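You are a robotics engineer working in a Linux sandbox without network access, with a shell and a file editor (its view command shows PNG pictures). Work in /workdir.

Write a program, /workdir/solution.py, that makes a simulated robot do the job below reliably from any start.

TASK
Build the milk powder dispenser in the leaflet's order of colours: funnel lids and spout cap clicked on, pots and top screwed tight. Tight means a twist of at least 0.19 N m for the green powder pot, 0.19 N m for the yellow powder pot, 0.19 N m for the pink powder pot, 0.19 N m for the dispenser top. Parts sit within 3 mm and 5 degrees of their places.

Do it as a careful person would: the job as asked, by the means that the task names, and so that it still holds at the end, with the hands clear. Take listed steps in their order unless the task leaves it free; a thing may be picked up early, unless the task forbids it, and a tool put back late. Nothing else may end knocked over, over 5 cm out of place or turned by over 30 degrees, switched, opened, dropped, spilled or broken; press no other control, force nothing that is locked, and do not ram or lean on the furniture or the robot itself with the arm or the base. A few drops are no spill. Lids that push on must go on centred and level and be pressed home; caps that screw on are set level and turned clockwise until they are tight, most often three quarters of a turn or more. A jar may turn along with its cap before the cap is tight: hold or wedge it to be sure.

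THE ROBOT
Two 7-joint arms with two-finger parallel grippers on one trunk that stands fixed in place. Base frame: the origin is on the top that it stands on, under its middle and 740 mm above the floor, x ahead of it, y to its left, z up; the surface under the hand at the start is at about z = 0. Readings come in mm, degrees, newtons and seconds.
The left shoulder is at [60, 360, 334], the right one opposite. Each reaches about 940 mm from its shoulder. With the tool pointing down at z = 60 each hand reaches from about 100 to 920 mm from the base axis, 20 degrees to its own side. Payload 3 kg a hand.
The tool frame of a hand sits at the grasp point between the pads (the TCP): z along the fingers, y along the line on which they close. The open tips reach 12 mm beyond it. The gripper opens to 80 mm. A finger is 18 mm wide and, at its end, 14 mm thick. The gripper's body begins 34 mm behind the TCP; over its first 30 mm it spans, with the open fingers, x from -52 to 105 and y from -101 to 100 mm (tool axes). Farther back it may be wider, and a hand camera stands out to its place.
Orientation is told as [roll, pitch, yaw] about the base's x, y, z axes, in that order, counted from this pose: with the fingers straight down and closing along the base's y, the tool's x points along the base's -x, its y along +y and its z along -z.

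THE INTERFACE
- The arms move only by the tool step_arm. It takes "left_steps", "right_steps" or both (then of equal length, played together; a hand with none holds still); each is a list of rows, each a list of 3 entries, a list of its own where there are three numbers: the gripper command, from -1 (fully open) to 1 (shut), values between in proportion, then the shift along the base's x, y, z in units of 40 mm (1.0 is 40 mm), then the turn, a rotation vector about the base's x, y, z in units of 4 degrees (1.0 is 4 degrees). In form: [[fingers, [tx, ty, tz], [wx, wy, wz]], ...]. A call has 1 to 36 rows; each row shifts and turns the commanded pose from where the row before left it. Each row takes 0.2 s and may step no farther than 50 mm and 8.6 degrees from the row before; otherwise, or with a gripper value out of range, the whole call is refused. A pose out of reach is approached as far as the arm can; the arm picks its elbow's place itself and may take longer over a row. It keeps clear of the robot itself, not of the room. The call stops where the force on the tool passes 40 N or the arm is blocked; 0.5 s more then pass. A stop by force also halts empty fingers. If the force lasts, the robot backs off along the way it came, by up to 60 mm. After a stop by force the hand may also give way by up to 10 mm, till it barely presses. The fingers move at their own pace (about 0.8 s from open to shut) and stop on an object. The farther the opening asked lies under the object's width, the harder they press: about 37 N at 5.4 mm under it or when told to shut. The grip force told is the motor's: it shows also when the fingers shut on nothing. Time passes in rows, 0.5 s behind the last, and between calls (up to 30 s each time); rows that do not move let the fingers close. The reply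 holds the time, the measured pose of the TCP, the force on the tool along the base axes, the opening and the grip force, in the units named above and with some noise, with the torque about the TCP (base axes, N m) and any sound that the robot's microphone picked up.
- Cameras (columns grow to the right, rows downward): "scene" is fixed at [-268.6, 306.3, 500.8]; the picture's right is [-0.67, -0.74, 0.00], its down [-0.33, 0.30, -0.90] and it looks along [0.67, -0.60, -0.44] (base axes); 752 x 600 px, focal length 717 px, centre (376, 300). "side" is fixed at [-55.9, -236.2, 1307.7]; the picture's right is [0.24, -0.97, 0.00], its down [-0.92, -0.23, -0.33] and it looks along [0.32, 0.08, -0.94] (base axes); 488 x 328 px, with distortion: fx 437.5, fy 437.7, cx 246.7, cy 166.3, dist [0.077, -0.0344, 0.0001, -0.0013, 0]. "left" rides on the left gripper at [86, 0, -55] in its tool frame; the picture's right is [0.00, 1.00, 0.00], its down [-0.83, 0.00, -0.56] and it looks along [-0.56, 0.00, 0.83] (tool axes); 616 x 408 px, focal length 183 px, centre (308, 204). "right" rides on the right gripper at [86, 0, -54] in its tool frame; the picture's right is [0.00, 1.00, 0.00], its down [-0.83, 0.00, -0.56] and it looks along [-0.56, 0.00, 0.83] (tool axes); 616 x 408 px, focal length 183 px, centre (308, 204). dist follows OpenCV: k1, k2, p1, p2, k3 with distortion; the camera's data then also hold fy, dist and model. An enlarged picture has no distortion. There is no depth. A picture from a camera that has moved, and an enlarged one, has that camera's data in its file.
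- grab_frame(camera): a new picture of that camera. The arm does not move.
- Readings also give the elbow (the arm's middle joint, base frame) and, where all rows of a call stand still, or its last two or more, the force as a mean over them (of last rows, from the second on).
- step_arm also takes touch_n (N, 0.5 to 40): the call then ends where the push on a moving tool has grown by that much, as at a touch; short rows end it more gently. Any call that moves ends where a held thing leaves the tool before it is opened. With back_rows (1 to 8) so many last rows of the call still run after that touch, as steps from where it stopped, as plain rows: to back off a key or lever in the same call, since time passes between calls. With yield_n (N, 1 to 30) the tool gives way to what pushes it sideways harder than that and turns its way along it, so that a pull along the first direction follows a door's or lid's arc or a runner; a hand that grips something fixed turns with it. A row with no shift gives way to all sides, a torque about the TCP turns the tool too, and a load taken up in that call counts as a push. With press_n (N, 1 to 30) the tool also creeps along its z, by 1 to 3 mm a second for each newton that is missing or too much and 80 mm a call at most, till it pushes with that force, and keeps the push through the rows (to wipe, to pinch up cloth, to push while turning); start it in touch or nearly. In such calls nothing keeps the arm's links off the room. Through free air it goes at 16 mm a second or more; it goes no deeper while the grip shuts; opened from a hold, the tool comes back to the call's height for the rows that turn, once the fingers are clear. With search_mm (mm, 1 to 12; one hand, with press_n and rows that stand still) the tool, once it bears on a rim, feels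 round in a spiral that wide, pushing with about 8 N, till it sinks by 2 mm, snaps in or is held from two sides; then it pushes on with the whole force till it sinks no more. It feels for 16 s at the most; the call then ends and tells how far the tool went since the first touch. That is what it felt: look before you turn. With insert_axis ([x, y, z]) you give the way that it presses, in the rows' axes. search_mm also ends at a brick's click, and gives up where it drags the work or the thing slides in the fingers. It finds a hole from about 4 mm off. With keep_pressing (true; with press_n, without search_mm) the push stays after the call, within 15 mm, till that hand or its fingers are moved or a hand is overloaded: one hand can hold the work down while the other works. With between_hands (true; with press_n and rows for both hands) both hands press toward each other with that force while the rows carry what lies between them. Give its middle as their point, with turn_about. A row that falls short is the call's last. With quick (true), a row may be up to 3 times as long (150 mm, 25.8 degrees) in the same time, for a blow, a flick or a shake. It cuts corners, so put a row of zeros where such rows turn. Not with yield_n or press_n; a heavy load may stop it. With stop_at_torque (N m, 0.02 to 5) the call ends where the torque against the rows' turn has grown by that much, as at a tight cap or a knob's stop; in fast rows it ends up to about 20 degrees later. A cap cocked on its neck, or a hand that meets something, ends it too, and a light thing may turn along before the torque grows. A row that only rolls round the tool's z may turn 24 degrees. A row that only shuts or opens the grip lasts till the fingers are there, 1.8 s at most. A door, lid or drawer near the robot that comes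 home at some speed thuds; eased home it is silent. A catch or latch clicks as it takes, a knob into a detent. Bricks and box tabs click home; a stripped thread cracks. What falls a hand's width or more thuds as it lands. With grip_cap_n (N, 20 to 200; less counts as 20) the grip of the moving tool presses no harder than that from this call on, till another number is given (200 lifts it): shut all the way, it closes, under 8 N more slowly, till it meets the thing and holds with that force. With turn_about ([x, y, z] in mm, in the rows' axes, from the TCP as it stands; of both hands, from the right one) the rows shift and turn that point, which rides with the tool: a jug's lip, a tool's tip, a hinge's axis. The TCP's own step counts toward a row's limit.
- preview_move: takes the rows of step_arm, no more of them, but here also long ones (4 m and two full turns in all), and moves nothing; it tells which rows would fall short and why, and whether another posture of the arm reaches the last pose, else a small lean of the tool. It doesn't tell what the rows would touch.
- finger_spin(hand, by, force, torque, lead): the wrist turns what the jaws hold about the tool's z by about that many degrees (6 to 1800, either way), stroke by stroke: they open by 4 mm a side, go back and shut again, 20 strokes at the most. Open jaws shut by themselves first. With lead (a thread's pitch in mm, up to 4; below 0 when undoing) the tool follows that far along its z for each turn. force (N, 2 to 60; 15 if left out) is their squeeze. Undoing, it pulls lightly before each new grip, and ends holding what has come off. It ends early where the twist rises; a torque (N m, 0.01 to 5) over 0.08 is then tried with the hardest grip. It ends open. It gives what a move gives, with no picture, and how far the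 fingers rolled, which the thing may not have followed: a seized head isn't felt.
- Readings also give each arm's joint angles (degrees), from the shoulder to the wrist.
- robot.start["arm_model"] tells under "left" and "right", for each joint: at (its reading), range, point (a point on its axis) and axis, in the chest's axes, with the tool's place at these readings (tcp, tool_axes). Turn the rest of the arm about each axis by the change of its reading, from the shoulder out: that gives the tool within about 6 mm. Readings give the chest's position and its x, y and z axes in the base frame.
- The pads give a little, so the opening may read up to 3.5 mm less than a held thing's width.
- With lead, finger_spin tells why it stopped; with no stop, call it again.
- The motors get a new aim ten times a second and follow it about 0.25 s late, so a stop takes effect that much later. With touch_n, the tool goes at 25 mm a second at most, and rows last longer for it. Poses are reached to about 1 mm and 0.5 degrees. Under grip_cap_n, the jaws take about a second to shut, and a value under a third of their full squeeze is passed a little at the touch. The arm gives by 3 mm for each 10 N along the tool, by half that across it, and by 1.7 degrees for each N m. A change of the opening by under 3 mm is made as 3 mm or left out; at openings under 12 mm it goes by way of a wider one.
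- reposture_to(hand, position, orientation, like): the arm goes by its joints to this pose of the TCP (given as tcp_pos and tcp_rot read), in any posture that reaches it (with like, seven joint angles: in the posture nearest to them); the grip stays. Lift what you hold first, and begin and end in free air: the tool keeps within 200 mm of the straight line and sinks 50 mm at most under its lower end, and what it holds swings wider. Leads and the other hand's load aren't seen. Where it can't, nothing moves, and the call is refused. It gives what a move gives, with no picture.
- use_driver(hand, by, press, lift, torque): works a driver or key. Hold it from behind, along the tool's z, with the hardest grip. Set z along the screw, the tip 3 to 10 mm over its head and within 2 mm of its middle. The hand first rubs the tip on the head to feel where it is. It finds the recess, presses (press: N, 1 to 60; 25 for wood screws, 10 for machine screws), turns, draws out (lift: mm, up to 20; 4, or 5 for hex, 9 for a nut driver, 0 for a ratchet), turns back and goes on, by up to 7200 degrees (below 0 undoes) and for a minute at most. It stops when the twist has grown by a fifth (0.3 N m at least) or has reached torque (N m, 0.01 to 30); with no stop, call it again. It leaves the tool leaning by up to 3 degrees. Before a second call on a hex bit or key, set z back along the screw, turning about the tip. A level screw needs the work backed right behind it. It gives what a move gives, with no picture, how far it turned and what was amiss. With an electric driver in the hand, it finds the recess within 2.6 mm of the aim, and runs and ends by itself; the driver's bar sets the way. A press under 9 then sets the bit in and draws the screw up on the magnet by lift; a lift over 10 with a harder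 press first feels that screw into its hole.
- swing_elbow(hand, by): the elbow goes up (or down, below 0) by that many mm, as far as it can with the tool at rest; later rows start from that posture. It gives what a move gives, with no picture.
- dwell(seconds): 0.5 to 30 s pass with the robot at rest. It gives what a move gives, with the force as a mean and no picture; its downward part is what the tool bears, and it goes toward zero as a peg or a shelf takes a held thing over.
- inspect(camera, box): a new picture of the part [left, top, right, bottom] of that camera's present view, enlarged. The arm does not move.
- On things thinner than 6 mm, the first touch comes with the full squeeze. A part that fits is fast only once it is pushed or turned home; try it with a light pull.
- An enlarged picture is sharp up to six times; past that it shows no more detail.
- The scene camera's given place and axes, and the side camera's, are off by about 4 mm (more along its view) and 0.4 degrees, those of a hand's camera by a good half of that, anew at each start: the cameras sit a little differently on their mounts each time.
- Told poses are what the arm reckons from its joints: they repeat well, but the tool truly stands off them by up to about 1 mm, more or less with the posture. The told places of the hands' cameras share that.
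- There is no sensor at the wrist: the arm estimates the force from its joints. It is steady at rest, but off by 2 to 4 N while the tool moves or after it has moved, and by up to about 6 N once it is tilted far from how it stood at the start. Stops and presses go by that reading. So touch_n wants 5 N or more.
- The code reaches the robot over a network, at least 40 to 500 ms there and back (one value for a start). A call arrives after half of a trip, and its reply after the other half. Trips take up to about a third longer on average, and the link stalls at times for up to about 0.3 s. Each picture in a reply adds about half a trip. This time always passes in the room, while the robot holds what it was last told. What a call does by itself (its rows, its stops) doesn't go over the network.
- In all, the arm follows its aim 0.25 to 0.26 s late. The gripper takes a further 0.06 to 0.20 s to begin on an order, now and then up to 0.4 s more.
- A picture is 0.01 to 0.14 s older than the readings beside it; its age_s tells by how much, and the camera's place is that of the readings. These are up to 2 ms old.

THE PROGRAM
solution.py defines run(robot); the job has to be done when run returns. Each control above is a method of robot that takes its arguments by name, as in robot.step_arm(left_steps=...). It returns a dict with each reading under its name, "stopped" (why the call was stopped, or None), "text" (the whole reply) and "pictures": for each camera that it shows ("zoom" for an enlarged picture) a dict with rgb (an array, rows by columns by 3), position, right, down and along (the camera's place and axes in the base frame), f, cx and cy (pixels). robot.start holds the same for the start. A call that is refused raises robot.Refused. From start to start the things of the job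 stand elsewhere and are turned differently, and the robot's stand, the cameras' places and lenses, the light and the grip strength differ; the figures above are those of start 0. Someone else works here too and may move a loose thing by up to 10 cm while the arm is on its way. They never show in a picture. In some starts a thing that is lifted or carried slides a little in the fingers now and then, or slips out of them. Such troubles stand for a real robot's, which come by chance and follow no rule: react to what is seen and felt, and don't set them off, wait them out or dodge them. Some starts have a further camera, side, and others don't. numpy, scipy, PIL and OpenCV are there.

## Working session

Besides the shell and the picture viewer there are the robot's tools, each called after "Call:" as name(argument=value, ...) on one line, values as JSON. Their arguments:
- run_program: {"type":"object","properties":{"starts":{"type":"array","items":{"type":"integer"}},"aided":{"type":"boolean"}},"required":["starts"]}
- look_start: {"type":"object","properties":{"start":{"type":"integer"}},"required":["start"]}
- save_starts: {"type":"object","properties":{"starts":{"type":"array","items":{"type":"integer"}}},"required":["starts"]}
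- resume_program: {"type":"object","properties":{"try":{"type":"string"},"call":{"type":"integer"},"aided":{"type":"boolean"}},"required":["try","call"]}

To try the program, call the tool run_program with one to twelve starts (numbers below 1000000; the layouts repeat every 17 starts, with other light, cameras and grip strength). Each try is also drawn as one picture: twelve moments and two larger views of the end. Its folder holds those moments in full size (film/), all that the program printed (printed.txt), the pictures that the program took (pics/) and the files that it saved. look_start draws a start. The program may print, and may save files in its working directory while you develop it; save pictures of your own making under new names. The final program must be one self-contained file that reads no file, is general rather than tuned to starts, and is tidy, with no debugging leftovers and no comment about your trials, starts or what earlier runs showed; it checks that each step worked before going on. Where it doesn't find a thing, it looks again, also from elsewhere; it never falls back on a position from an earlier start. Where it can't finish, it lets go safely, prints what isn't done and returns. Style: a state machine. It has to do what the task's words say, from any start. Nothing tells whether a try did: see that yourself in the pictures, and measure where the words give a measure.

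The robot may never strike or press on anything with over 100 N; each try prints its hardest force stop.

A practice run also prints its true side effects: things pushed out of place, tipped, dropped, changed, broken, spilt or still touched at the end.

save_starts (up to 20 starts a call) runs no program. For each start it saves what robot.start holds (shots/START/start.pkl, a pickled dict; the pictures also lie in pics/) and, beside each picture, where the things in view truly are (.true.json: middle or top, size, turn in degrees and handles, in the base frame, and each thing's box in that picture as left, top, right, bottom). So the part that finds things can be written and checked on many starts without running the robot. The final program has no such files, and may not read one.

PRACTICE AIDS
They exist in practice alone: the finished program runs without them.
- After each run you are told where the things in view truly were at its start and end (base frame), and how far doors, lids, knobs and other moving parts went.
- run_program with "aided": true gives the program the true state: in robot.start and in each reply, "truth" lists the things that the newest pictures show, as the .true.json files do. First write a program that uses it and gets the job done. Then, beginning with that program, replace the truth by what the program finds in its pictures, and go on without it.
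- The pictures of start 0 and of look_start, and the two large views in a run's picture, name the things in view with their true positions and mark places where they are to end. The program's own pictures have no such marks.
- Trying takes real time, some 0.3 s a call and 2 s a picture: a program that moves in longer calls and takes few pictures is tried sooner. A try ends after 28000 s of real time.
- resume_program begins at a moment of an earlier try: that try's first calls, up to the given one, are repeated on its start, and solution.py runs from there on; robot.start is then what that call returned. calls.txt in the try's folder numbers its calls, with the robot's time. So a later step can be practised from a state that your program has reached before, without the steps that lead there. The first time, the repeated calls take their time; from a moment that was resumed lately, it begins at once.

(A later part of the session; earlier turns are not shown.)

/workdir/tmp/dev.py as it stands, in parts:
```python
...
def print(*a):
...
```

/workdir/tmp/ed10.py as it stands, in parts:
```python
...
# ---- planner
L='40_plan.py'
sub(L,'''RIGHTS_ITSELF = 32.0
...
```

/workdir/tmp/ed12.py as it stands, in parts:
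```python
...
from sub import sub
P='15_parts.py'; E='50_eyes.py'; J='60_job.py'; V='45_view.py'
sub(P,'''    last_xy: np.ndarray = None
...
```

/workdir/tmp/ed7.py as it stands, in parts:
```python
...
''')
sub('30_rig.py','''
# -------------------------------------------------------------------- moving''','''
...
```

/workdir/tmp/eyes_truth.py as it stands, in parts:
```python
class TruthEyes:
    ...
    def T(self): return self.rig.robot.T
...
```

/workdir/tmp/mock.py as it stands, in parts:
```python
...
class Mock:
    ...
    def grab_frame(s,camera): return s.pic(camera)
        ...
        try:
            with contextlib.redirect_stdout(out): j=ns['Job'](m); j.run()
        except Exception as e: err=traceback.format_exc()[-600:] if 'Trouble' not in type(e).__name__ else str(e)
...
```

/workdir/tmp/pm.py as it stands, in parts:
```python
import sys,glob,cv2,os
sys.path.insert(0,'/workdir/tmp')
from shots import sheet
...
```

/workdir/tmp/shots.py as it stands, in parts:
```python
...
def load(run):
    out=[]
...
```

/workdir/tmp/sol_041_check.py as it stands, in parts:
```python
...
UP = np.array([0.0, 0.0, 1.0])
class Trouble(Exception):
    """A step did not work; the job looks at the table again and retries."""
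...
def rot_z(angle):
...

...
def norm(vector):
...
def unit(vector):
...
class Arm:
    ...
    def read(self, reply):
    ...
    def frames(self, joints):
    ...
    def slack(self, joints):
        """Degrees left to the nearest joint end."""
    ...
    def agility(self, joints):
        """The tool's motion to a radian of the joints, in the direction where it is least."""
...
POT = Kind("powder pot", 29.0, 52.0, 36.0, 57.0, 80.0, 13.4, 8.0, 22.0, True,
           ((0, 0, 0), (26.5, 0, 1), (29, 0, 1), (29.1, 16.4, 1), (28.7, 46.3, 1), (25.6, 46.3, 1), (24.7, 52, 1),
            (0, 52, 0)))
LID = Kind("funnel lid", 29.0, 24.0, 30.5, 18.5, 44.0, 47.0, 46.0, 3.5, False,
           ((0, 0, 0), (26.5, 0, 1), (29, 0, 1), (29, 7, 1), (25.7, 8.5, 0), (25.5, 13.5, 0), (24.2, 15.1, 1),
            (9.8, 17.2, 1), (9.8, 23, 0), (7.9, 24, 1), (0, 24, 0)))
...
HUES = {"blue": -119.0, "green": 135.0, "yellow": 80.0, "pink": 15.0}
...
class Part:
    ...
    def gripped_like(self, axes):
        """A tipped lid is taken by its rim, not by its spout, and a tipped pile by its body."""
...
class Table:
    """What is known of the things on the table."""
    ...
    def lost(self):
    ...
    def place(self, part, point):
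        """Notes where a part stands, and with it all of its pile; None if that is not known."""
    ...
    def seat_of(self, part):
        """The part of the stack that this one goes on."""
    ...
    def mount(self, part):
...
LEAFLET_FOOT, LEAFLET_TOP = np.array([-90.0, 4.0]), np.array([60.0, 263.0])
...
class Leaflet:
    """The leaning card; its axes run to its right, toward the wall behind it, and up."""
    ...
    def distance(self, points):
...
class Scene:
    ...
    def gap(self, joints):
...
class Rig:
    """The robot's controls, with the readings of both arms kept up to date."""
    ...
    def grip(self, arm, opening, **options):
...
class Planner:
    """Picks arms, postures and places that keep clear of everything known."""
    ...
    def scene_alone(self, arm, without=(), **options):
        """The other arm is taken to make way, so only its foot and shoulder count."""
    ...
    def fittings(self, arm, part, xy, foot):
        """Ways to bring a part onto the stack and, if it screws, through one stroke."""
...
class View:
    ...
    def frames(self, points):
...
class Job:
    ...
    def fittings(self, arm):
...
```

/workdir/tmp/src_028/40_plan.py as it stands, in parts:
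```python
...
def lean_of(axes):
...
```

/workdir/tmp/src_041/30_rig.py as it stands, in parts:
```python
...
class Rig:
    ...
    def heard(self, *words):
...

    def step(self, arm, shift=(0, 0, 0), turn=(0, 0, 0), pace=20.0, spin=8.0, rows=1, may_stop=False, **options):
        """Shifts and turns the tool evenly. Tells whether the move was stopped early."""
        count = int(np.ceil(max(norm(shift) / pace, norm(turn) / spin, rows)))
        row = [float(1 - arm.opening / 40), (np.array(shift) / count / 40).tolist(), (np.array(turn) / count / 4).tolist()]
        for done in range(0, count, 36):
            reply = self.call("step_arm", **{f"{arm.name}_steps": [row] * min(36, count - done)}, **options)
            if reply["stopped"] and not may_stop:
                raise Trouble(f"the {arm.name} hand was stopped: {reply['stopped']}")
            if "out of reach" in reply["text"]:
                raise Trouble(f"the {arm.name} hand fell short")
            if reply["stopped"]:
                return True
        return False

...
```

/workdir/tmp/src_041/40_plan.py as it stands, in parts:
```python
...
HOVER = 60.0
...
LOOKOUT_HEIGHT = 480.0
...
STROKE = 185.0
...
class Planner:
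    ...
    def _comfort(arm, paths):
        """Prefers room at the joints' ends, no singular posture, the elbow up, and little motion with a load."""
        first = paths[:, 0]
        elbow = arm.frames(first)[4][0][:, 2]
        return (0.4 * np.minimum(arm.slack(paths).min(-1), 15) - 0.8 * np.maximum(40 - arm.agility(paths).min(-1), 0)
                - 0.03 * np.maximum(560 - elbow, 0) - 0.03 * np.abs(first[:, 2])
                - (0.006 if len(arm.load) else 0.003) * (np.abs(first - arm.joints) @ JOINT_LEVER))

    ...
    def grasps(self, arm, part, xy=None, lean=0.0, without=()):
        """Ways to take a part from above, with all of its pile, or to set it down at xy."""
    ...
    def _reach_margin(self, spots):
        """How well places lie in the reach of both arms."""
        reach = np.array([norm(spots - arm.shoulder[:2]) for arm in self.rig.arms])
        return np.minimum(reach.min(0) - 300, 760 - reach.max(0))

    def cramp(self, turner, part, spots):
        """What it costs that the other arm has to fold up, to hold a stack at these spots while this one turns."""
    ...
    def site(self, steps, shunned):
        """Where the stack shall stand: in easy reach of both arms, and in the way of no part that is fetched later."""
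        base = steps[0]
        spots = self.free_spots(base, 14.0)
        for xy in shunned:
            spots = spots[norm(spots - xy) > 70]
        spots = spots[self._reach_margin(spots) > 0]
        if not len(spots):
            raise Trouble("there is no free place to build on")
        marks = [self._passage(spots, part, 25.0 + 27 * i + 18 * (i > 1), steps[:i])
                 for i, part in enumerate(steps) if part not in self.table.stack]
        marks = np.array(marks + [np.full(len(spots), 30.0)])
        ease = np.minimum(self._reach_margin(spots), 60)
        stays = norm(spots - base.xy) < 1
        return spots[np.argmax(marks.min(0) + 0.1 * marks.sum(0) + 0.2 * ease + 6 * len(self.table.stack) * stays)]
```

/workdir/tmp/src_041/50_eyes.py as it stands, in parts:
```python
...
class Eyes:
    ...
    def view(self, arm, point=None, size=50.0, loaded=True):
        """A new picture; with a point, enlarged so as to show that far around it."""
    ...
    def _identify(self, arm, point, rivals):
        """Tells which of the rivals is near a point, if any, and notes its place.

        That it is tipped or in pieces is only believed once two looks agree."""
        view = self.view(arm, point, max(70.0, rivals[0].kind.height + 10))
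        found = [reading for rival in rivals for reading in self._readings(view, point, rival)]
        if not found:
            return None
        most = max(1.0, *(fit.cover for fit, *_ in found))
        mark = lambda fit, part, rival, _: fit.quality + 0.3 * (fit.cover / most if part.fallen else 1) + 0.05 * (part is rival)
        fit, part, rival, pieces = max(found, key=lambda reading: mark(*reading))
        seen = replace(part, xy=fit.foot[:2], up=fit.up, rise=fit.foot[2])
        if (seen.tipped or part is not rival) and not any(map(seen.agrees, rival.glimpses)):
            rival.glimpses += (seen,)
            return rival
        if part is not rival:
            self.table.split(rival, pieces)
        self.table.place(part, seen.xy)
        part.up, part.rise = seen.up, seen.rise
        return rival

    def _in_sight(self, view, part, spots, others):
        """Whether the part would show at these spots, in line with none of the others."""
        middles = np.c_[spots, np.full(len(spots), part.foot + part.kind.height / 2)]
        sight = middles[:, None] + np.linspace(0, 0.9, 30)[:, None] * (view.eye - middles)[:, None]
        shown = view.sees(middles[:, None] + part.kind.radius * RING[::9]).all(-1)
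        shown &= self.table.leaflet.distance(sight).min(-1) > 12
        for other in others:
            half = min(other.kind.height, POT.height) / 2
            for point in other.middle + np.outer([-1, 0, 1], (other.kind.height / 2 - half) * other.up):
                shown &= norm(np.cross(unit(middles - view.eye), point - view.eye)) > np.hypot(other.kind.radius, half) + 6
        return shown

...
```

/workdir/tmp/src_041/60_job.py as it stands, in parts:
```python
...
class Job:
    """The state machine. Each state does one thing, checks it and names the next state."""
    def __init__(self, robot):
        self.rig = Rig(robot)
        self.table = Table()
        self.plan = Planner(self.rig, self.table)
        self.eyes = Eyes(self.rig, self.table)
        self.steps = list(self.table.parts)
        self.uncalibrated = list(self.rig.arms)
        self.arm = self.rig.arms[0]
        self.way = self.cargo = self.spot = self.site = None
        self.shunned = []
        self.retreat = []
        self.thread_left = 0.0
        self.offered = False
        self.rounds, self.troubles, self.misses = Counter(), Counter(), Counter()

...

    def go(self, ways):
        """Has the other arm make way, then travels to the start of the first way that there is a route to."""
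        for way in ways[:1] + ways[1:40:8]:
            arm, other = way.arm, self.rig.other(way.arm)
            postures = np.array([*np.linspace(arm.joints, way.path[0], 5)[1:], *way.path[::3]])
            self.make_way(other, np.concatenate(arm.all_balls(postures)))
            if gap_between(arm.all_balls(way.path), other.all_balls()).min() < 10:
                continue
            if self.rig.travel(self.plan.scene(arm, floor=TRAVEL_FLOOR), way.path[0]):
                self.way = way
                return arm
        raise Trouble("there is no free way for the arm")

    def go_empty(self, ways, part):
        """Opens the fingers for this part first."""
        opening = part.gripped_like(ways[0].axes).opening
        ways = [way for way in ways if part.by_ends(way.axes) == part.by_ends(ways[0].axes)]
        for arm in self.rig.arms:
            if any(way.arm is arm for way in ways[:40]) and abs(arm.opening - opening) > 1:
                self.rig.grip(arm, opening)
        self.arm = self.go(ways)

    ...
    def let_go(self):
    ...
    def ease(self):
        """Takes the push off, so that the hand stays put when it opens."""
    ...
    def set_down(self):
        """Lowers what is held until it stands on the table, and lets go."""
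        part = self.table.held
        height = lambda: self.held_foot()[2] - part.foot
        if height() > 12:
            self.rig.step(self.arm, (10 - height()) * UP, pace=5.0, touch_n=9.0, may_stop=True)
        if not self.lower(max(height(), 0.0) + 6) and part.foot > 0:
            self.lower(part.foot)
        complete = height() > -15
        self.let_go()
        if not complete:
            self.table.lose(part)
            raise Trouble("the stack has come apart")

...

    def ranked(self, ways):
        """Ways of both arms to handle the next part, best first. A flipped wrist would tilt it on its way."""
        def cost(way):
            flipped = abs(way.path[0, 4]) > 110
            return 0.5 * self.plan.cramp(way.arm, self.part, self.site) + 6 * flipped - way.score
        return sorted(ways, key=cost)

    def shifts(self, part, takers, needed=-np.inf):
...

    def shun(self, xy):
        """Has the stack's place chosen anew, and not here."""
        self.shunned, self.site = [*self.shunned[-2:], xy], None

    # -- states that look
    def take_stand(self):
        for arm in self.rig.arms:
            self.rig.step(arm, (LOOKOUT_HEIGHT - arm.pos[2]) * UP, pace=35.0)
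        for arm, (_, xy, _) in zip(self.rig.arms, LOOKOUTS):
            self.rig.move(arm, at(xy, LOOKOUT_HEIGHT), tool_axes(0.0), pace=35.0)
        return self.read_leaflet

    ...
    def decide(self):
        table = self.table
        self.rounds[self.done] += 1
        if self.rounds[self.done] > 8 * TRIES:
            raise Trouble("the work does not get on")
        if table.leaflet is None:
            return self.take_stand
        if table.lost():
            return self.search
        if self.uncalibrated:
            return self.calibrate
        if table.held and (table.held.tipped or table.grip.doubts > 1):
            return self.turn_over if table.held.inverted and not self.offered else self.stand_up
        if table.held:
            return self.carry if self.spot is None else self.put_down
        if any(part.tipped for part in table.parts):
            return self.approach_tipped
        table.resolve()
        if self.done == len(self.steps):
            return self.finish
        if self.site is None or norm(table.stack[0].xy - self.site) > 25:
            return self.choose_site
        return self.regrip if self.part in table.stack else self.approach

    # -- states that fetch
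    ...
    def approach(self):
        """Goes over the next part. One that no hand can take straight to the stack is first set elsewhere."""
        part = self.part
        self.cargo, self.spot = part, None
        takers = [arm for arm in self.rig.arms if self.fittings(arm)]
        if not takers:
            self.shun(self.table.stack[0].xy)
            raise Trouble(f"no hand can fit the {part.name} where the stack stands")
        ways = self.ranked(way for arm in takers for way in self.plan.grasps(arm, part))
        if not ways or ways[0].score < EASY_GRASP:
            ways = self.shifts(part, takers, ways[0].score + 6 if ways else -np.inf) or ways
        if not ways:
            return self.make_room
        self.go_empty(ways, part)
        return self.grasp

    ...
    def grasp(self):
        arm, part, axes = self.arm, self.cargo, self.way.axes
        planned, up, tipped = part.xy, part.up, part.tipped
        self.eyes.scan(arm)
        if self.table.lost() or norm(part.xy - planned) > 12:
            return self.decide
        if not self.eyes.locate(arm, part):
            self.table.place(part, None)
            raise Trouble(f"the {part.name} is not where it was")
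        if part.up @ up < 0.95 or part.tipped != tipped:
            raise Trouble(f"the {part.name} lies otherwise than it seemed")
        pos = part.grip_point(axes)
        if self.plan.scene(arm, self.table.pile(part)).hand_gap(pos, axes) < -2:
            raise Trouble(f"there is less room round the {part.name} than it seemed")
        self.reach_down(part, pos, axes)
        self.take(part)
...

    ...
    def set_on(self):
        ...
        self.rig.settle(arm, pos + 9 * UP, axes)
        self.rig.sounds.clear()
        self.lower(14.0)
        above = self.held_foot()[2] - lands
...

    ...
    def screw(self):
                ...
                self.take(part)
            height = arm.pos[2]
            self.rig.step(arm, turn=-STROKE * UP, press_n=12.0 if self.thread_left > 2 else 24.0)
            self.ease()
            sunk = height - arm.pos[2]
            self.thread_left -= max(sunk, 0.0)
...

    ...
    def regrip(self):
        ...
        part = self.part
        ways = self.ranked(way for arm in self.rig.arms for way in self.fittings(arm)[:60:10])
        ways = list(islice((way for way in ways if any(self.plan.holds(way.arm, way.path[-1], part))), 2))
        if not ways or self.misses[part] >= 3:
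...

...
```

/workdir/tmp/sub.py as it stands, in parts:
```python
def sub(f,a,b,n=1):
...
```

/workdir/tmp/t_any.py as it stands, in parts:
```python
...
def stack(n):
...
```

```bash
cd /workdir && cat runs/041_start126/printed.txt | cut -c1-300; head -30 runs/041_start126/calls.txt | awk '{printf "%s:%s:%s ", $1,$2,substr($4,1,4)}'; for i in $(seq 115 126); do echo "== $i"; cut -c1-110 runs/041_start$i/printed.txt | sort | uniq -c | head -8; done; python3 - <<'E'
import pickle
for i in range(17):
    s=pickle.load(open(f'/workdir/shots/{i}/start.pkl','rb'))
    print(i,s['left_tcp_pos'],s['left_joint angles'],s['right_tcp_pos'],s['right_joint angles'])
E
```

```text
take_stand: the left hand fell short
take_stand: the left hand fell short
take_stand: the left hand fell short
take_stand: the left hand fell short
put_down: the left hand was stopped: stopped in row 7 (left hand): the arm was blocked (arm near the robot's body); the commanded pose is now the measured one
The dispenser is built.
1:1.6:step 2:3.8:step 3:4.6:step 4:5.3:step 5:6.1:step 6:6.9:step 7:7.7:step 8:8.5:step 9:9.3:step 10:10.2:step 11:12.0:step 12:15.1:step 13:15.2:grab 14:15.3:grab 15:16.3:insp 16:17.2:repo 17:17.3:grab 18:17.5:insp 19:18.0:insp 20:18.4:insp 21:18.8:insp 22:19.2:insp 23:19.7:insp 24:20.1:insp 25:20.4:insp 26:22.7:repo 27:24.9:repo 28:26.2:repo 29:27.4:repo 30:27.5:grab == 115
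      1 Not done: pink powder pot, pink funnel lid, spout cap, dispenser top
      1 carry: the left hand was stopped: stopped in row 6 (left hand): the held thing left the tool; the commanded po
      2 carry: the right hand was stopped: stopped in row 7 (right hand): the held thing left the tool; the commanded 
     15 decide: the work does not get on
      1 put_down: the left hand was stopped: stopped in row 5 (left hand): the held thing left the tool; the commanded
== 116
      1 The dispenser is built.
      1 grasp: the right hand was stopped: stopped in row 5 (right hand): the held thing left the tool; the commanded 
== 117
      1 The dispenser is built.
      1 carry: the left hand was stopped: stopped in row 11 (left hand): the held thing left the tool; the commanded p
      1 carry: the left hand was stopped: stopped in row 6 (left hand): the held thing left the tool; the commanded po
== 118
      1 The dispenser is built.
== 119
      1 The dispenser is built.
      1 carry: the right hand was stopped: stopped in row 5 (right hand): the held thing left the tool; the commanded 
== 120
      1 The dispenser is built.
== 121
      1 The dispenser is built.
      1 grasp: the right fingers shut to 0.0 mm, not 18.5
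== 122
      1 The dispenser is built.
      1 carry: the right hand was stopped: stopped in row 14 (right hand): the held thing left the tool; the commanded
== 123
      1 The dispenser is built.
== 124
      1 Not done: green powder pot, green funnel lid, yellow powder pot, yellow funnel lid, pink powder pot, pink funn
      1 screw: the right hand was stopped: stopped in row 2 (right hand): the force on the tool passed its limit at 40
      1 screw: the right hand was stopped: stopped in row 3 (right hand): the force on the tool passed its limit at 40
      1 screw: the right hand was stopped: stopped in row 3 (right hand): the force on the tool passed its limit at 43
      5 screw: the right hand was stopped: stopped in row 3 (right hand): the force on the tool passed its limit at 44
      2 screw: the right hand was stopped: stopped in row 3 (right hand): the force on the tool passed its limit at 46
      1 screw: the right hand was stopped: stopped in row 3 (right hand): the force on the tool passed its limit at 49
      3 tighten: the left fingers shut to 51.5 mm, not 57.0
== 125
      1 The dispenser is built.
== 126
      1 The dispenser is built.
      1 put_down: the left hand was stopped: stopped in row 7 (left hand): the arm was blocked (arm near the robot's b
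      4 take_stand: the left hand fell short
0 [568.1, -9.4, 360.6] [34.9, 13.0, 1.3, 97.3, -0.3, 69.8, 36.2] [375.3, -557.6, 266.3] [-35.2, -26.1, 3.2, 155.6, 1.8, 50.4, -33.5]
1 [485.9, 4.1, 260.6] [28.5, 5.9, 11.6, 122.4, -1.4, 51.8, 41.0] [434.0, -423.9, 331.3] [-10.2, -29.8, 0.4, 148.4, 0.3, 61.4, -10.0]
2 [629.0, -41.3, 323.8] [31.5, 27.4, 4.7, 81.6, -2.3, 71.2, 36.5] [378.8, -420.8, 326.1] [-10.9, -41.0, 0.1, 156.9, 0.1, 64.0, -10.9]
3 [485.1, -0.2, 344.5] [30.4, 1.1, 9.9, 115.3, -0.2, 63.6, 40.5] [394.6, -455.2, 347.2] [-15.8, -37.0, -0.1, 151.2, -0.1, 65.9, -15.9]
4 [484.1, -32.2, 293.0] [38.1, 7.2, 4.9, 115.3, -0.8, 57.5, 43.2] [363.3, -565.4, 284.4] [-35.6, -29.0, 1.5, 155.0, 0.9, 54.0, -34.8]
5 [484.6, -27.9, 356.7] [36.4, 3.7, 6.2, 110.2, -0.4, 66.1, 42.7] [367.6, -438.4, 356.5] [-13.3, -43.9, -0.9, 154.1, -0.7, 69.8, -13.7]
6 [598.3, -81.5, 303.8] [35.9, 27.9, 4.4, 83.6, -2.2, 68.5, 40.6] [361.8, -398.4, 284.2] [-11.5, -42.9, 4.4, 164.3, 3.5, 58.5, -10.2]
7 [579.5, -34.5, 362.7] [28.4, 17.7, 10.3, 90.6, -3.3, 72.0, 39.2] [390.5, -546.5, 259.5] [-30.3, -23.9, 0.9, 154.9, 0.5, 48.9, -29.8]
8 [533.2, 171.2, 316.7] [15.9, -5.5, 5.8, 127.4, 0.6, 58.1, 21.3] [523.5, -300.8, 346.7] [2.9, -14.5, 4.1, 132.3, 1.1, 62.1, 6.3]
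9 [542.0, 23.2, 282.7] [29.7, 9.5, 5.5, 113.9, -1.1, 56.5, 35.7] [366.0, -382.7, 347.4] [-2.5, -46.0, -1.6, 156.6, -1.2, 69.3, -3.2]
10 [484.0, 29.1, 365.5] [31.8, -3.1, 6.1, 117.1, 0.4, 65.9, 37.7] [443.9, -345.2, 299.5] [1.9, -26.7, 0.3, 150.8, 0.2, 55.9, 2.0]
11 [531.2, -54.1, 312.8] [33.7, 14.7, 8.4, 102.2, -2.5, 63.3, 42.9] [379.1, -584.6, 279.7] [-36.4, -23.8, 1.2, 151.5, 0.6, 52.3, -35.6]
12 [538.8, -85.1, 284.1] [-6.2, 35.3, 60.6, 96.1, -32.8, 68.3, 62.6] [330.9, -419.0, 337.3] [4.8, -54.3, -15.0, 161.3, -12.8, 72.4, -0.1]
13 [485.0, -2.4, 264.4] [39.2, 6.1, 1.3, 121.4, -0.1, 52.6, 40.6] [381.7, -531.8, 312.7] [-29.0, -31.6, 0.9, 152.5, 0.5, 59.1, -28.5]
14 [547.5, -5.4, 269.7] [33.3, 13.9, 3.8, 109.8, -1.1, 56.3, 37.6] [348.1, -489.5, 329.4] [-24.3, -43.1, 0.1, 157.7, 0.1, 65.4, -24.3]
15 [544.8, 141.8, 323.0] [18.8, -2.2, 5.3, 122.6, 0.3, 59.6, 24.1] [444.1, -341.2, 331.3] [2.1, -28.8, 0.7, 147.5, 0.4, 61.2, 2.6]
16 [557.9, -42.8, 360.6] [35.0, 15.3, 4.6, 94.1, -1.3, 70.6, 39.9] [390.5, -472.6, 311.5] [-20.3, -34.8, 1.5, 155.0, 0.9, 59.7, -19.8]
```

Call:
save_starts(starts=[126])

```text
shots/126: start.pkl, pics/000_scene.true.json, pics/000_right.true.json, pics/000_left.true.json, pics/000_side.true.json
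```

```bash
cd /workdir && python3 - <<'E'
import pickle
s=pickle.load(open(f'/workdir/shots/126/start.pkl','rb'))
print(s['left_tcp_pos'],s['left_joint angles'],s['right_tcp_pos'],s['right_joint angles'],s['arm_model']['left']['point'][0])
E
grep -c . runs/041_start126/calls.txt; ls runs/041_start126/film; grep -l "near the robot" runs/*/printed.txt runs/*/log.txt 2>/dev/null
```

```text
[622.0, -95.5, 260.3] [35.0, 35.5, 5.4, 78.0, -3.5, 66.6, 40.8] [447.4, -500.9, 319.8] [-20.7, -22.8, 0.7, 144.3, 0.3, 58.4, -20.3] [60.0, 360.0, 0.0]
537
00_0s.png
01_23s.png
02_58s.png
03_96s.png
04_129s.png
05_206s.png
06_258s.png
07_365s.png
08_453s.png
09_562s.png
10_771s.png
11_852s.png
runs/039_start41/printed.txt
runs/041_start126/printed.txt
runs/039_start41/log.txt
```

View /workdir/runs/041_start126/film.png

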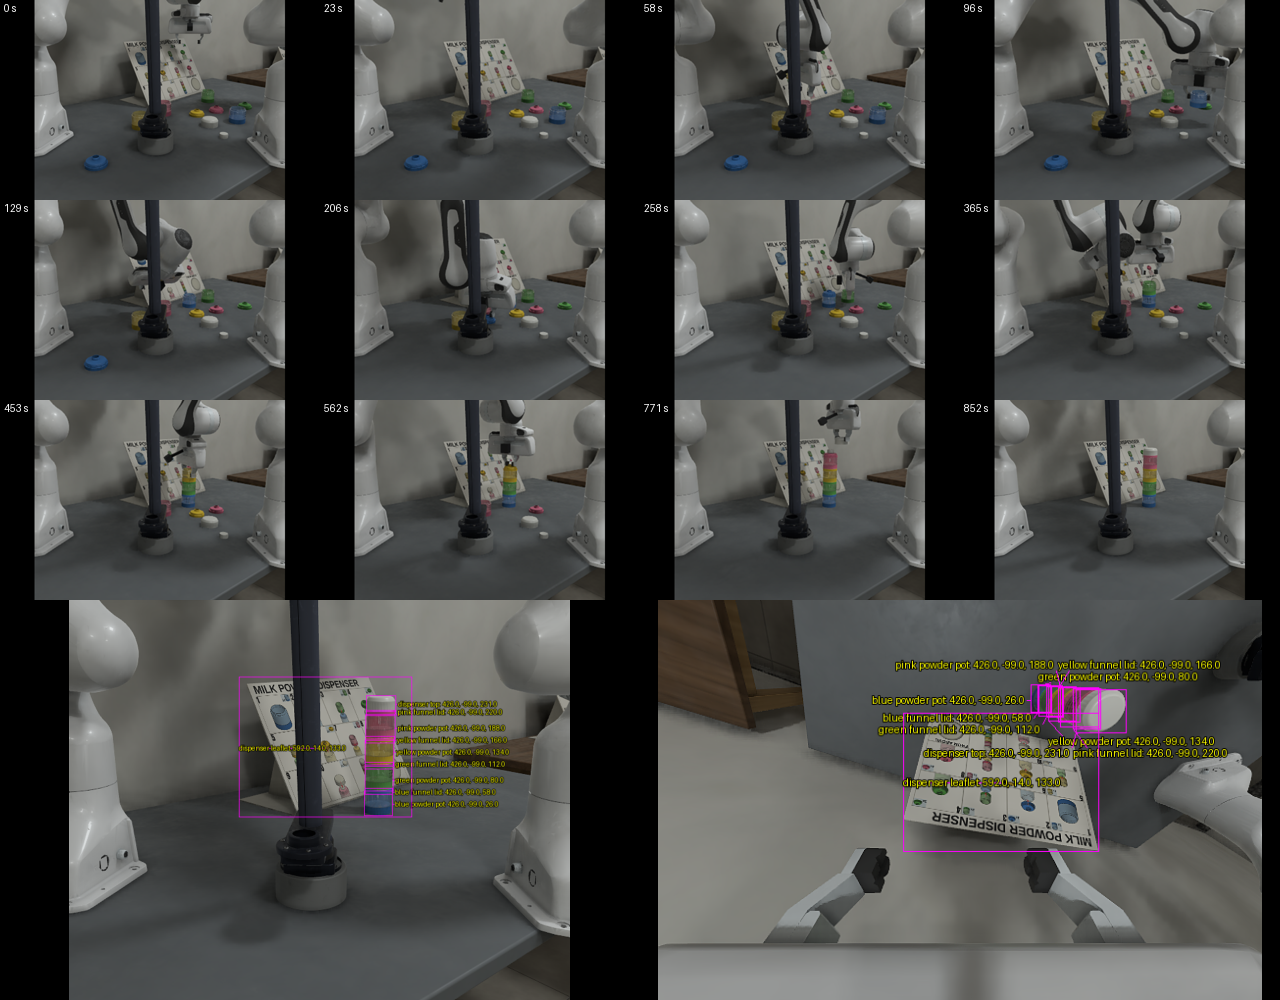

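```bash
cd /workdir && cat > tmp/p1.py <<'E'
import sys; sys.path.insert(0,'/workdir/tmp')
from sub import sub
J,P,Y='60_job.py','40_plan.py','50_eyes.py'
sub(J,'''            self.rig.step(arm, (LOOKOUT_HEIGHT - arm.pos[2]) * UP, pace=35.0)
''','''            self.rig.step(arm, max(LEAFLET_TOP[1] + 100 - arm.pos[2], 0.0) * UP, pace=35.0)
''')
sub(J,'''        self.retreat = []
''','''        self.gone = []
        self.retreat = []
''')
sub(J,'''    def go(self, ways):
        """Has the other arm make way, then travels to the start of the first way that there is a route to."""
        for way in ways[:1] + ways[1:40:8]:
''','''    def worn(self, way):
        """Grows by one for every three times that this step was begun in much the same posture."""
        return sum(step == self.done and past.arm is way.arm and np.abs(past.path[0] - way.path[0]).max() < 25
                   for step, past in self.gone) // 3

    def go(self, ways):
        """Has the other arm make way, then travels to the start of the first way that there is a route to."""
        ways = sorted(ways, key=self.worn)
        for way in ways[:1] + ways[1:40:8]:
''')
sub(J,'''                self.way = way
                return arm
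''','''                self.way = way
                self.gone.append((self.done, way))
                return arm
''')
sub(J,'''        opening = part.gripped_like(ways[0].axes).opening
''','''        ways = sorted(ways, key=self.worn)
        opening = part.gripped_like(ways[0].axes).opening
''')
sub(J,'''    def shun(self, xy):
        """Has the stack's place chosen anew, and not here."""
        self.shunned, self.site = [*self.shunned[-2:], xy], None
''','''    def shun(self, xy, radius=70.0):
        """Has the stack's place chosen anew, and not here."""
        self.shunned, self.site = [*self.shunned[-2:], (xy, radius)], None
''')
sub(J,'''            raise Trouble("the work does not get on")
''','''            print("decide: the work does not get on")
            return self.give_up
''')
sub(J,'''        if self.done == len(self.steps):
            return self.finish
        if self.site is None or norm(table.stack[0].xy - self.site) > 25:
            return self.choose_site
        return self.regrip if self.part in table.stack else self.approach
''','''        if self.rig.heard("pop"):
            return self.pull_test
        if self.done == len(self.steps) and self.site is not None:
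            return self.finish
        if self.site is None or norm(table.stack[0].xy - self.site) > 25:
            return self.choose_site
        return self.regrip if self.part in table.stack else self.approach

    def pull_test(self):
        """A lid has popped off. The stack is carried well aside, so that what is loose stays behind."""
        self.rig.forget("pop")
        if len(self.table.stack) > 1:
            self.shun(self.table.stack[0].xy, 140.0)
        return self.decide
''')
sub(J,'''        if self.table.lost() or norm(part.xy - planned) > 12:
            return self.decide
''','''        missed = [each for each in self.table.lost() if each.last_xy is None or norm(each.last_xy - planned) < 300]
        if missed or norm(part.xy - planned) > 12:
            return self.decide
''')
sub(J,'''        self.rig.sounds.clear()
''','''        self.rig.forget("snap", "click")
''')
sub(J,'''            height = arm.pos[2]
            self.rig.step(arm, turn=-STROKE * UP, press_n=12.0 if self.thread_left > 2 else 24.0)
            self.ease()
''','''            height, push = arm.pos[2], 12.0 if self.thread_left > 2 else 24.0 - 4 * min(self.misses[part], 2)
            if push > 12:
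                self.rig.step(arm, rows=4, press_n=12.0)
            stopped = self.rig.step(arm, turn=-STROKE * UP, press_n=push, may_stop=True)
            self.ease()
            if stopped or self.rig.heard("pop"):
                self.misses[part] += 1
                raise Trouble(f"the {part.name} does not turn smoothly")
''')
sub('30_rig.py','''    def step(self''','''    def forget(self, *words):
        self.sounds = [sound for sound in self.sounds if not any(word in sound for word in words)]

    def step(self''')
sub(P,'''        first = paths[:, 0]
        elbow = arm.frames(first)[4][0][:, 2]
        return (0.4 * np.minimum(arm.slack(paths).min(-1), 15) - 0.8 * np.maximum(40 - arm.agility(paths).min(-1), 0)
                - 0.03''','''        first, slack = paths[:, 0], arm.slack(paths).min(-1)
        elbow = arm.frames(first)[4][0][:, 2]
        return (0.4 * np.minimum(slack, 15) - 2 * np.maximum(6 - slack, 0)
                - 0.8 * np.maximum(40 - arm.agility(paths).min(-1), 0)
                - 0.03''')
sub(P,'reach.min(0) - 300','reach.min(0) - 345')
sub(P,'''        for xy in shunned:
            spots = spots[norm(spots - xy) > 70]
        spots = spots[self._reach_margin(spots) > 0]
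        if not len(spots):
            raise Trouble("there is no free place to build on")
''','''        if not len(spots):
            raise Trouble("there is no free place to build on")
        fitness = np.min([self._reach_margin(spots), *(norm(spots - xy) - radius for xy, radius in shunned)], 0)
        spots = spots[fitness > min(0.0, fitness.max() - 15)]
''')
sub(Y,'''        shown &= self.table.leaflet.distance(sight).min(-1) > 12
''','''        shown &= (self.table.leaflet.distance(sight).min(-1) > 12) & (unit(view.eye - middles)[:, 2] > 0.3)
''')
sub(Y,'''        mark = lambda fit, part, rival, _: fit.quality + 0.3 * (fit.cover / most if part.fallen else 1) + 0.05 * (part is rival)
        fit, part, rival, pieces = max(found, key=lambda reading: mark(*reading))
''','''        marks = [fit.quality + 0.3 * (fit.cover / most if part.fallen else 1) + 0.05 * (part is rival)
                 for fit, part, rival, _ in found]
        fit, part, rival, pieces = found[np.argmax(marks)]
''')
E
python3 tmp/p1.py && grep -h "heard" runs/0{38,39,40}*/log.txt | sed 's/.*heard: //' | cut -c1-40 | sort | uniq -c | sort -rn | head; cat tmp/eyes_truth.py | head -40
```

```text
     34 snap']
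      3 thud']
      1 thud'] true z 8.0 rel 20.0 base [442.0, 
      1 thud', 'stopped in row 3 (right hand): t
      1 snap'] true z 46.0 rel 89.0 base [384.0,
      1 snap'] true z 46.0 rel 82.0 base [320.0,
      1 snap'] true z 46.0 rel 59.0 base [441.0,
      1 snap'] true z 46.0 rel 46.0 base [401.0,
      1 snap'] true z 46.0 rel 4.0 base [410.0, 
      1 snap'] true z 46.0 rel 38.0 base [323.0,


class TruthEyes:
    def __init__(self, rig, table):
        self.rig, self.table = rig, table; self.log = []
    @property
    def T(self): return self.rig.robot.T
    def read_leaflet(self):
        L = self.T['dispenser leaflet']; self.table.leaflet = Leaflet(np.array(L['centre'][:2]) - 5.5 * rot_z(L['yaw'])[:2, 1], L['yaw']); return list(HUES)
    def scan(self, arm):
        for p in self.table.parts:
            if p is not self.table.held: p.last_xy = p.xy = np.array(self.T[p.name]['centre'][:2])
    def measure(self, arm, part, depth=0): return at(part.xy, 0)
    def calibrate(self, arm, s): return True
    def locate(self, arm, part):
        self.table.place(part, self.T[part.name]['centre']); return True
    def in_hand(self, arm, fresh=False): return True
    def note(self, what, *a):
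        if what == 'hold': print('hold %d/%d/%d' % a[:3])
Eyes = TruthEyesgrep: runs/038*/log.txt: No such file or directory
```

```bash
cd /workdir && cat > tmp/p1.py <<'E'
import sys; sys.path.insert(0,'/workdir/tmp')
from sub import sub
J,P,Y='60_job.py','40_plan.py','50_eyes.py'
sub(J,'''            stopped = self.rig.step(arm, turn=-STROKE * UP, press_n=push, may_stop=True)
            self.ease()
            if stopped or self.rig.heard("pop"):
                self.misses[part] += 1
                raise Trouble(f"the {part.name} does not turn smoothly")
''','''            if self.rig.step(arm, turn=-STROKE * UP, press_n=push, may_stop=True):
                self.misses[part] += 1
                raise Trouble(f"a stroke on the {part.name} was stopped")
            self.ease()
''')
sub(J,'''            self.let_go()
            slid = ''','''            self.let_go()
            if self.rig.heard("pop"):
                raise Trouble("a lid has popped off")
            slid = ''')
E
python3 tmp/p1.py; grep -h "heard" runs/0*/log.txt | grep -v snap | sed 's/.*heard: //' | cut -c1-30 | sort | uniq -c | sort -rn | head; grep -l "pop" runs/0*/log.txt
sed -i 's/        if what == .hold.: print.*/        if what == "hold": print("h%d\/%d\/%d" % a[:3], end=" ")\n        if what == "landed": print("f%d" % JOB[0].way.score, end=" ")/' tmp/eyes_truth.py
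grep -q "^JOB" tmp/eyes_truth.py || printf '\nJOB = []\n' >> tmp/eyes_truth.py
sed -i "s/j=ns\['Job'\](m); j.run()/j=ns['Job'](m); ns['JOB'].append(j); j.run()/; s/\[l\[:70\] for l in out.getvalue().split('\\\\n')\[:-1\] if not l.startswith('The')\]\[:12\]/out.getvalue().replace('\\\\n',' | ').replace('The dispenser is built.','')[:330]/" tmp/mock.py; tail -3 tmp/mock.py
(OPENBLAS_NUM_THREADS=1 python3 tmp/mock.py 0 1 2 3 4 5 6 7 8 > tmp/ma.txt 2>&1 &  OPENBLAS_NUM_THREADS=1 python3 tmp/mock.py 9 10 11 12 13 14 15 16 126 > tmp/mb.txt 2>&1; wait); cat tmp/ma.txt tmp/mb.txt
```

```text
     27 thud']
      2 thud', 'stopped in row 7 (righ
      1 thud'] true z 8.0 rel 20.0 bas
      1 thud', 'stopped in row 8 (righ
      1 thud', 'stopped in row 7 (left
      1 thud', 'stopped in row 3 (righ
      1 thud', 'stopped (right hand): 
      1 thud', 'stopped (left hand): t
runs/030_start57/log.txt
runs/034_start67/log.txt
            with contextlib.redirect_stdout(out): j=ns['Job'](m); ns['JOB'].append(j); j.run()
        except Exception as e: err=traceback.format_exc()[-600:] if 'Trouble' not in type(e).__name__ else str(e)
        print(i,'%.0fs'%(time.time()-t),'calls',m.n,'travel',m.travel,'site',j.table.parts[0].xy.round(),j.done,err,out.getvalue().replace('\n',' | ').replace('The dispenser is built.','')[:330],flush=True)
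Still running in the background as job /tmp/bash_jobs.1000/d8301ff1bf17 (pid 11327).
```

```bash
cd /workdir && cat tmp/ma.txt tmp/mb.txt
```

```text
0 35s calls 302 travel 83 site [ 484. -239.] 10  f19 f20 h90/101/11 f19 f10 h90/25/1 f18 f17 h45/0/10 f13 f16 f16 h90/0/5  | 
1 83s calls 347 travel 114 site [360. -60.] 10  f16 f18 h180/79/-4 f20 f11 h180/25/0 f18 f17 h45/0/1 f12 f16 f19 h45/0/3  | 
2 44s calls 324 travel 100 site [ 440. -120.] 10  f21 f20 h180/79/-8 f20 f15 h180/25/-10 f19 f18 h45/0/12 f18 f16 f20 h45/0/4  | 
3 46s calls 318 travel 94 site [ 489. -266.] 10  f17 f16 h90/101/11 f21 f11 h90/25/1 f14 f14 h135/0/-6 f15 f19 f17 h0/0/3  | 
4 41s calls 307 travel 78 site [380.   0.] 10  f19 f13 h180/79/0 f20 f18 h135/25/2 f11 f-17 h45/0/13 f14 f16 f15 h135/0/5  | 
5 100s calls 343 travel 107 site [260.   0.] 10  f16 f15 h180/123/-8 f11 f13 h0/113/5 f16 f16 h45/0/13 f15 f13 f14 h45/0/3  | 
6 102s calls 328 travel 105 site [300. -60.] 10  f21 f17 h180/101/-3 f11 f18 h180/25/-4 f13 f16 h45/0/6 f14 f16 f16 h45/0/0  | 
7 101s calls 360 travel 121 site [ 400. -100.] 10  f14 f20 h45/145/10 f17 f-8 h45/47/2 f19 f18 h45/0/11 f18 f18 f18 h180/0/5  | 
8 53s calls 320 travel 89 site [ 500. -160.] 10  f20 f19 h90/101/3 f21 f13 h45/47/4 f18 f10 h45/0/10 f19 f18 f16 h135/0/4  | 
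9 43s calls 327 travel 101 site [ 426. -110.] 10  f21 f18 h45/101/11 f18 f16 h45/47/11 f18 f17 h45/0/11 f17 f16 f19 h45/0/3  | 
10 123s calls 325 travel 101 site [340.  -0.] 10  f19 f15 h180/79/-1 f18 f15 h180/25/-6 f12 f15 h45/0/-2 f14 f19 f17 h45/0/3  | 
11 52s calls 333 travel 95 site [ 480. -220.] 10  f17 f17 h90/101/11 f19 f14 h90/25/2 f18 f15 h90/0/14 f17 f19 f17 h45/0/4  | 
12 78s calls 335 travel 103 site [380. -40.] 10  f20 f17 h45/101/1 f19 f17 h180/25/0 f16 f13 h45/0/12 f18 f19 f18 h45/0/2  | 
13 119s calls 377 travel 125 site [ 460. -200.] 10  f18 f18 tighten: the other hand cannot reach the lid | h135/101/-7 f17 f12 h135/47/3 f17 f14 h45/0/10 f18 f19 f17 h180/0/4  | 
14 199s calls 346 travel 109 site [360. -80.] 10  f18 f19 h45/101/1 f10 f14 h45/47/0 f16 f15 h45/0/8 f11 f16 f19 h180/0/4  | 
15 131s calls 320 travel 97 site [440. 180.] 10  f21 f11 h135/79/3 f17 f17 h45/69/-4 f17 f11 h135/0/12 f16 f19 f11 h90/0/6  | 
16 71s calls 316 travel 91 site [ 580. -180.] 10  f19 f20 h90/101/3 f21 f18 h45/47/3 f18 f18 h45/0/10 f19 f18 f9 h135/0/4  | 
126 132s calls 346 travel 108 site [ 400. -100.] 10  f14 f20 h45/145/10 f17 f-8 h45/47/2 f19 f18 h45/0/11 f17 f18 f18 h0/0/6  | 
```

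```bash
cd /workdir && cat > tmp/t_fit.py <<'E'
exec(open('/workdir/tmp/offl.py').read())
np.set_printoptions(precision=0,suppress=True,linewidth=200)
import json
from mock import Mock
for i,site,n in ((4,(380,0),6),(7,(400,-100),4),(5,(260,0),2)):
    ns=globals(); m=Mock(ns,i); rig=Rig(m); t=Table(); L=m.T['dispenser leaflet']; t.leaflet=Leaflet(np.array(L['centre'][:2]) - 5.5 * rot_z(L['yaw'])[:2, 1], L['yaw'])
    for p in t.parts: p.xy=np.array(m.T[p.name]['centre'][:2])
    st=[t.part(k,c) for c in HUES for k in (POT,LID)]; st[0].xy=np.array(site,float); t.stack=[st[0]]
    for p in st[1:n]: t.mount(p)
    pl=Planner(rig,t); part=st[n]; seat=t.seat_of(part)
    for arm in rig.arms:
        ws=pl.fittings(arm,part,seat.xy,seat.foot+13.4)
        print(i,arm.name,len(ws))
        for w in ws[:3]: print('   %.0f'%w.score,'slack',arm.slack(w.path).min().round(),'agil',arm.agility(w.path).min().round(),'gap',pl.scene_alone(arm,[part,*t.stack],opening=80.).gap(w.path).min().round(),w.path[0],w.path[-1])
E
cd tmp && python3 t_fit.py; cat offl.py | head -20
```

```text
4 right 42
   7 slack 27.0 agil 39.0 gap 8.0 [ -13.  -27.   64.  145.   31.   51. -182.] [-44. -54.  88. 135.  61.  67. -18.]
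   7 slack 31.0 agil 39.0 gap 8.0 [ -15.  -24.   68.  143.   30.   51. -149.] [-44. -54.  88. 135.  61.  67.  12.]
   7 slack 35.0 agil 39.0 gap 8.0 [ -21.  -20.   75.  138.   26.   50. -114.] [-44. -54.  88. 135.  61.  67.  42.]
4 left 34
   -11 slack 24.0 agil 6.0 gap 74.0 [-27. -17.  69. 140.  22.  49.  86.] [-34.  -0.  82. 140.   0.  40. -77.]
   -11 slack 34.0 agil 8.0 gap 54.0 [-40. -36.  79. 138.  43.  58.  71.] [-37.  -0.  85. 140.   1.  40. -77.]
   -12 slack 34.0 agil 6.0 gap 84.0 [-37. -11.  79. 135.  15.  48.  62.] [ -34.   -0.   82.  140.    0.   40. -107.]
7 right 37
   11 slack 23.0 agil 88.0 gap 77.0 [-61.  60. 100. 151. -67.  69. -92.] [-55.  29.  87. 148. -48.  41.  76.]
   11 slack 13.0 agil 88.0 gap 72.0 [-55.  59.  98. 147. -66.  68. -60.] [-55.  29.  87. 148. -48.  41. 106.]
   11 slack 21.0 agil 88.0 gap 78.0 [ -67.   62.  101.  153.  -67.   70. -125.] [-55.  29.  87. 148. -48.  41.  46.]
7 left 25
   22 slack 51.0 agil 93.0 gap 57.0 [ 47.  20.   3. 115.  -1.  46.  50.] [  21.   23.   33.  122.  -19.   40. -118.]
   22 slack 51.0 agil 93.0 gap 57.0 [ 48.  22.   4. 111.  -2.  47.  23.] [  21.   23.   33.  122.  -19.   40. -148.]
   22 slack 31.0 agil 93.0 gap 57.0 [ 50.  23.   4. 110.  -2.  47.  -4.] [  21.   23.   33.  122.  -19.   40. -178.]
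5 right 41
   18 slack 20.0 agil 49.0 gap 57.0 [ 48.   1.  20. 153.  -0.  26. -82.] [ 67.   7.  -6. 154.   2.  19.  95.]
   18 slack 16.0 agil 49.0 gap 57.0 [  48.   -3.   20.  158.    3.   25. -114.] [ 67.   7.  -6. 154.   2.  19.  65.]
   18 slack 18.0 agil 43.0 gap 57.0 [ 13.   1.  55. 153.  -2.  26. -81.] [ 42.   7.  18. 154.  -7.  19. 101.]
5 left 37
   22 slack 20.0 agil 47.0 gap 56.0 [ 41.   4.  14. 149.  -2.  27.  56.] [  18.    9.   39.  153.  -17.   20. -112.]
   21 slack 20.0 agil 47.0 gap 56.0 [ 42.   6.  15. 146.  -3.  28.  30.] [  18.    9.   39.  153.  -17.   20. -142.]
   21 slack 20.0 agil 47.0 gap 55.0 [ 41.   0.  13. 154.  -0.  26.  84.] [ 18.   9.  39. 153. -17.  20. -82.]
"""Offline job from a logged shot: job_at(run, shot)."""
import sys,glob,os,warnings,pickle,time; sys.path.insert(0,'/workdir/tmp'); warnings.simplefilter('ignore')
from mock import *; from mapview import *
src=''.join(open(f).read() for f in sorted(glob.glob('/workdir/src/*.py'))+['/workdir/tmp/eyes_truth.py']); exec(src)
np.set_printoptions(precision=1,suppress=True,linewidth=200)
def job_at(run,shot):
    d=pickle.load(open(f'/workdir/runs/{run}/shot_{shot:03d}.pkl','rb'))
    lay=int(run.split('start')[1])%17
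    m=Mock(globals(),lay,None); j=Job(m); t=j.table; by={p.name:p for p in t.parts}
    for n,xy in d['known'].items(): by[n].xy=xy
    t.leaflet=Leaflet(*d['leaflet']); j.uncalibrated=[]
    for n in d['stack']:
        p=by[n]
        if t.stack: p.foot=t.seat_of(p).foot+p.kind.seats; p.xy=t.stack[0].xy
        t.stack.append(p); p.fast=True
    for a in j.rig.arms:
        a.joints=np.array(d['joints'][a.name]); a.pos,a.axes=a.tool(a.joints)
    j.arm=[a for a in j.rig.arms if a.name==d['arm']][0]
    if d['held']:
        t.grip=Grip(by[d['held'][0]],*d['held'][1:]); j.arm.load=t.grip.balls(); j.arm.width=t.held.kind.grip_width
```

```bash
cd /workdir && cat > tmp/p1.py <<'E'
import sys; sys.path.insert(0,'/workdir/tmp')
from sub import sub
J,P,Y='60_job.py','40_plan.py','50_eyes.py'
sub(J,'''    def ranked(self, ways):
        """Ways of both arms to handle the next part, best first. A flipped wrist would tilt it on its way."""
        def cost(way):
            flipped = abs(way.path[0, 4]) > 110
            return 0.5 * self.plan.cramp(way.arm, self.part, self.site) + 6 * flipped - way.score
        return sorted(ways, key=cost)
''','''    def cost(self, way):
        """Ranks the ways of both arms to handle the next part. A flipped wrist would tilt it on its way."""
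        flipped = abs(way.path[0, 4]) > 110
        return 0.5 * self.plan.cramp(way.arm, self.part, self.site) + 6 * flipped - way.score
''')
sub(J,'''        takers = [arm for arm in self.rig.arms if self.fittings(arm)]
''','''        takers = {arm: min(way.score, 6.0) for arm in self.rig.arms for way in self.fittings(arm)[:1]}
''')
sub(J,'''        ways = self.ranked(way for arm in takers for way in self.plan.grasps(arm, part))
''','''        ways = [way for arm in takers for way in self.plan.grasps(arm, part)]
        ways.sort(key=lambda way: self.cost(way) - takers[way.arm])
''')
sub(J,'''        ways = self.ranked(way for arm in self.rig.arms for way in self.fittings(arm)[:60:10])
''','''        ways = sorted((way for arm in self.rig.arms for way in self.fittings(arm)[:60:10]), key=self.cost)
''')
E
python3 tmp/p1.py
cat > tmp/e23.py <<'E'

def run(robot):
    for h in ('left', 'right', 'scene'):
        r = robot.grab_frame(camera=h); robot.start['pictures'][h] = r['pictures'][h]; robot.start['truth'] = robot.start.get('truth', []) + r['truth']
    job = Job(robot); t = job.table; by = {p.name: p for p in t.parts}; T = job.eyes.T
    L = T['dispenser leaflet']; t.leaflet = Leaflet(np.array(L['centre'][:2]) - 5.5 * rot_z(L['yaw'])[:2, 1], L['yaw'])
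    for n, p in by.items():
        if n in T: t.place(p, T[n]['centre'])
    t.stack = job.steps[:1]; job.steps[0].fast = True
    for p in job.steps[1:STACKED]: t.mount(p); p.fast = True
    t.stack[-1].fast = LAST_FAST
    for a in job.rig.arms: job.rig.grip(a, 80.0)
    job.rig.step(job.rig.arms[0], HOVER * UP)
    job.site = t.stack[0].xy; job.rig.sounds = ['heard: pop']
    go = job.go
    def spy(ways):
        arm = go(ways); print(f'[{job.eyes.calls}] {traceback.extract_stack(limit=2)[0].name} {job.cargo and job.cargo.name} {arm.name} score {job.way.score:.0f} lean {lean_of(job.way.axes):.0f} {arm.pos.round()} spot {job.spot}'); return arm
    job.go = spy; job.take_stand = job.decide; job.steps = job.steps[:UPTO]
    job.run()
STACKED, LAST_FAST, UPTO = 3, False, 4
E
sh tmp/build.sh tmp/dev.py tmp/e23.py
```

```text
(no output)
```

Call:
resume_program(try="041_start124", call=245, aided=true)

```text
start 124: the program ran to its end; ended at 907 s after 345 calls; force stops 18, the hardest at 49 N; side effects: none; picture: runs/048_start124/film.png
truly, at the start (base frame, mm): blue powder pot middle [283.0, -322.0, 26.0], turned 49.0 degrees; blue funnel lid middle [167.0, -243.0, 12.0], turned 141.0 degrees; green powder pot middle [627.0, -363.0, 26.0], turned -107.0 degrees; green funnel lid middle [419.0, -248.0, 12.0], turned 138.0 degrees; yellow powder pot middle [142.0, 113.0, 26.0], turned -106.0 degrees; yellow funnel lid middle [169.0, -23.0, 12.0], turned 89.0 degrees; pink powder pot middle [401.0, -87.0, 26.0], turned -154.0 degrees; pink funnel lid middle [580.0, -263.0, 12.0], turned -61.0 degrees; spout cap middle [273.0, -108.0, 6.0], turned -106.0 degrees; dispenser top middle [321.0, -209.0, 14.0], turned -58.0 degrees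; dispenser leaflet middle [493.0, 57.0, 133.0], turned -42.0 degrees
truly, at the end (base frame, mm): blue powder pot middle [379.0, -155.0, 26.0], turned 95.0 degrees; blue funnel lid middle [221.0, -181.0, 12.0], turned -31.0 degrees; green powder pot middle [221.0, -181.0, 34.0], turned 29.0 degrees; green funnel lid middle [419.0, -248.0, 12.0], turned 138.0 degrees; yellow powder pot middle [142.0, 113.0, 26.0], turned -106.0 degrees; yellow funnel lid middle [169.0, -23.0, 12.0], turned 89.0 degrees; pink powder pot middle [401.0, -87.0, 26.0], turned -154.0 degrees; pink funnel lid middle [580.0, -263.0, 12.0], turned -61.0 degrees; spout cap middle [273.0, -108.0, 6.0], turned -106.0 degrees; dispenser top middle [321.0, -209.0, 14.0], turned -58.0 degrees; dispenser leaflet middle [493.0, 57.0, 133.0], turned -42.0 degrees
put_down: the stack has come apart
click: 'pile up to the green powder pot'
Not done: blue funnel lid, green powder pot, green funnel lid
```

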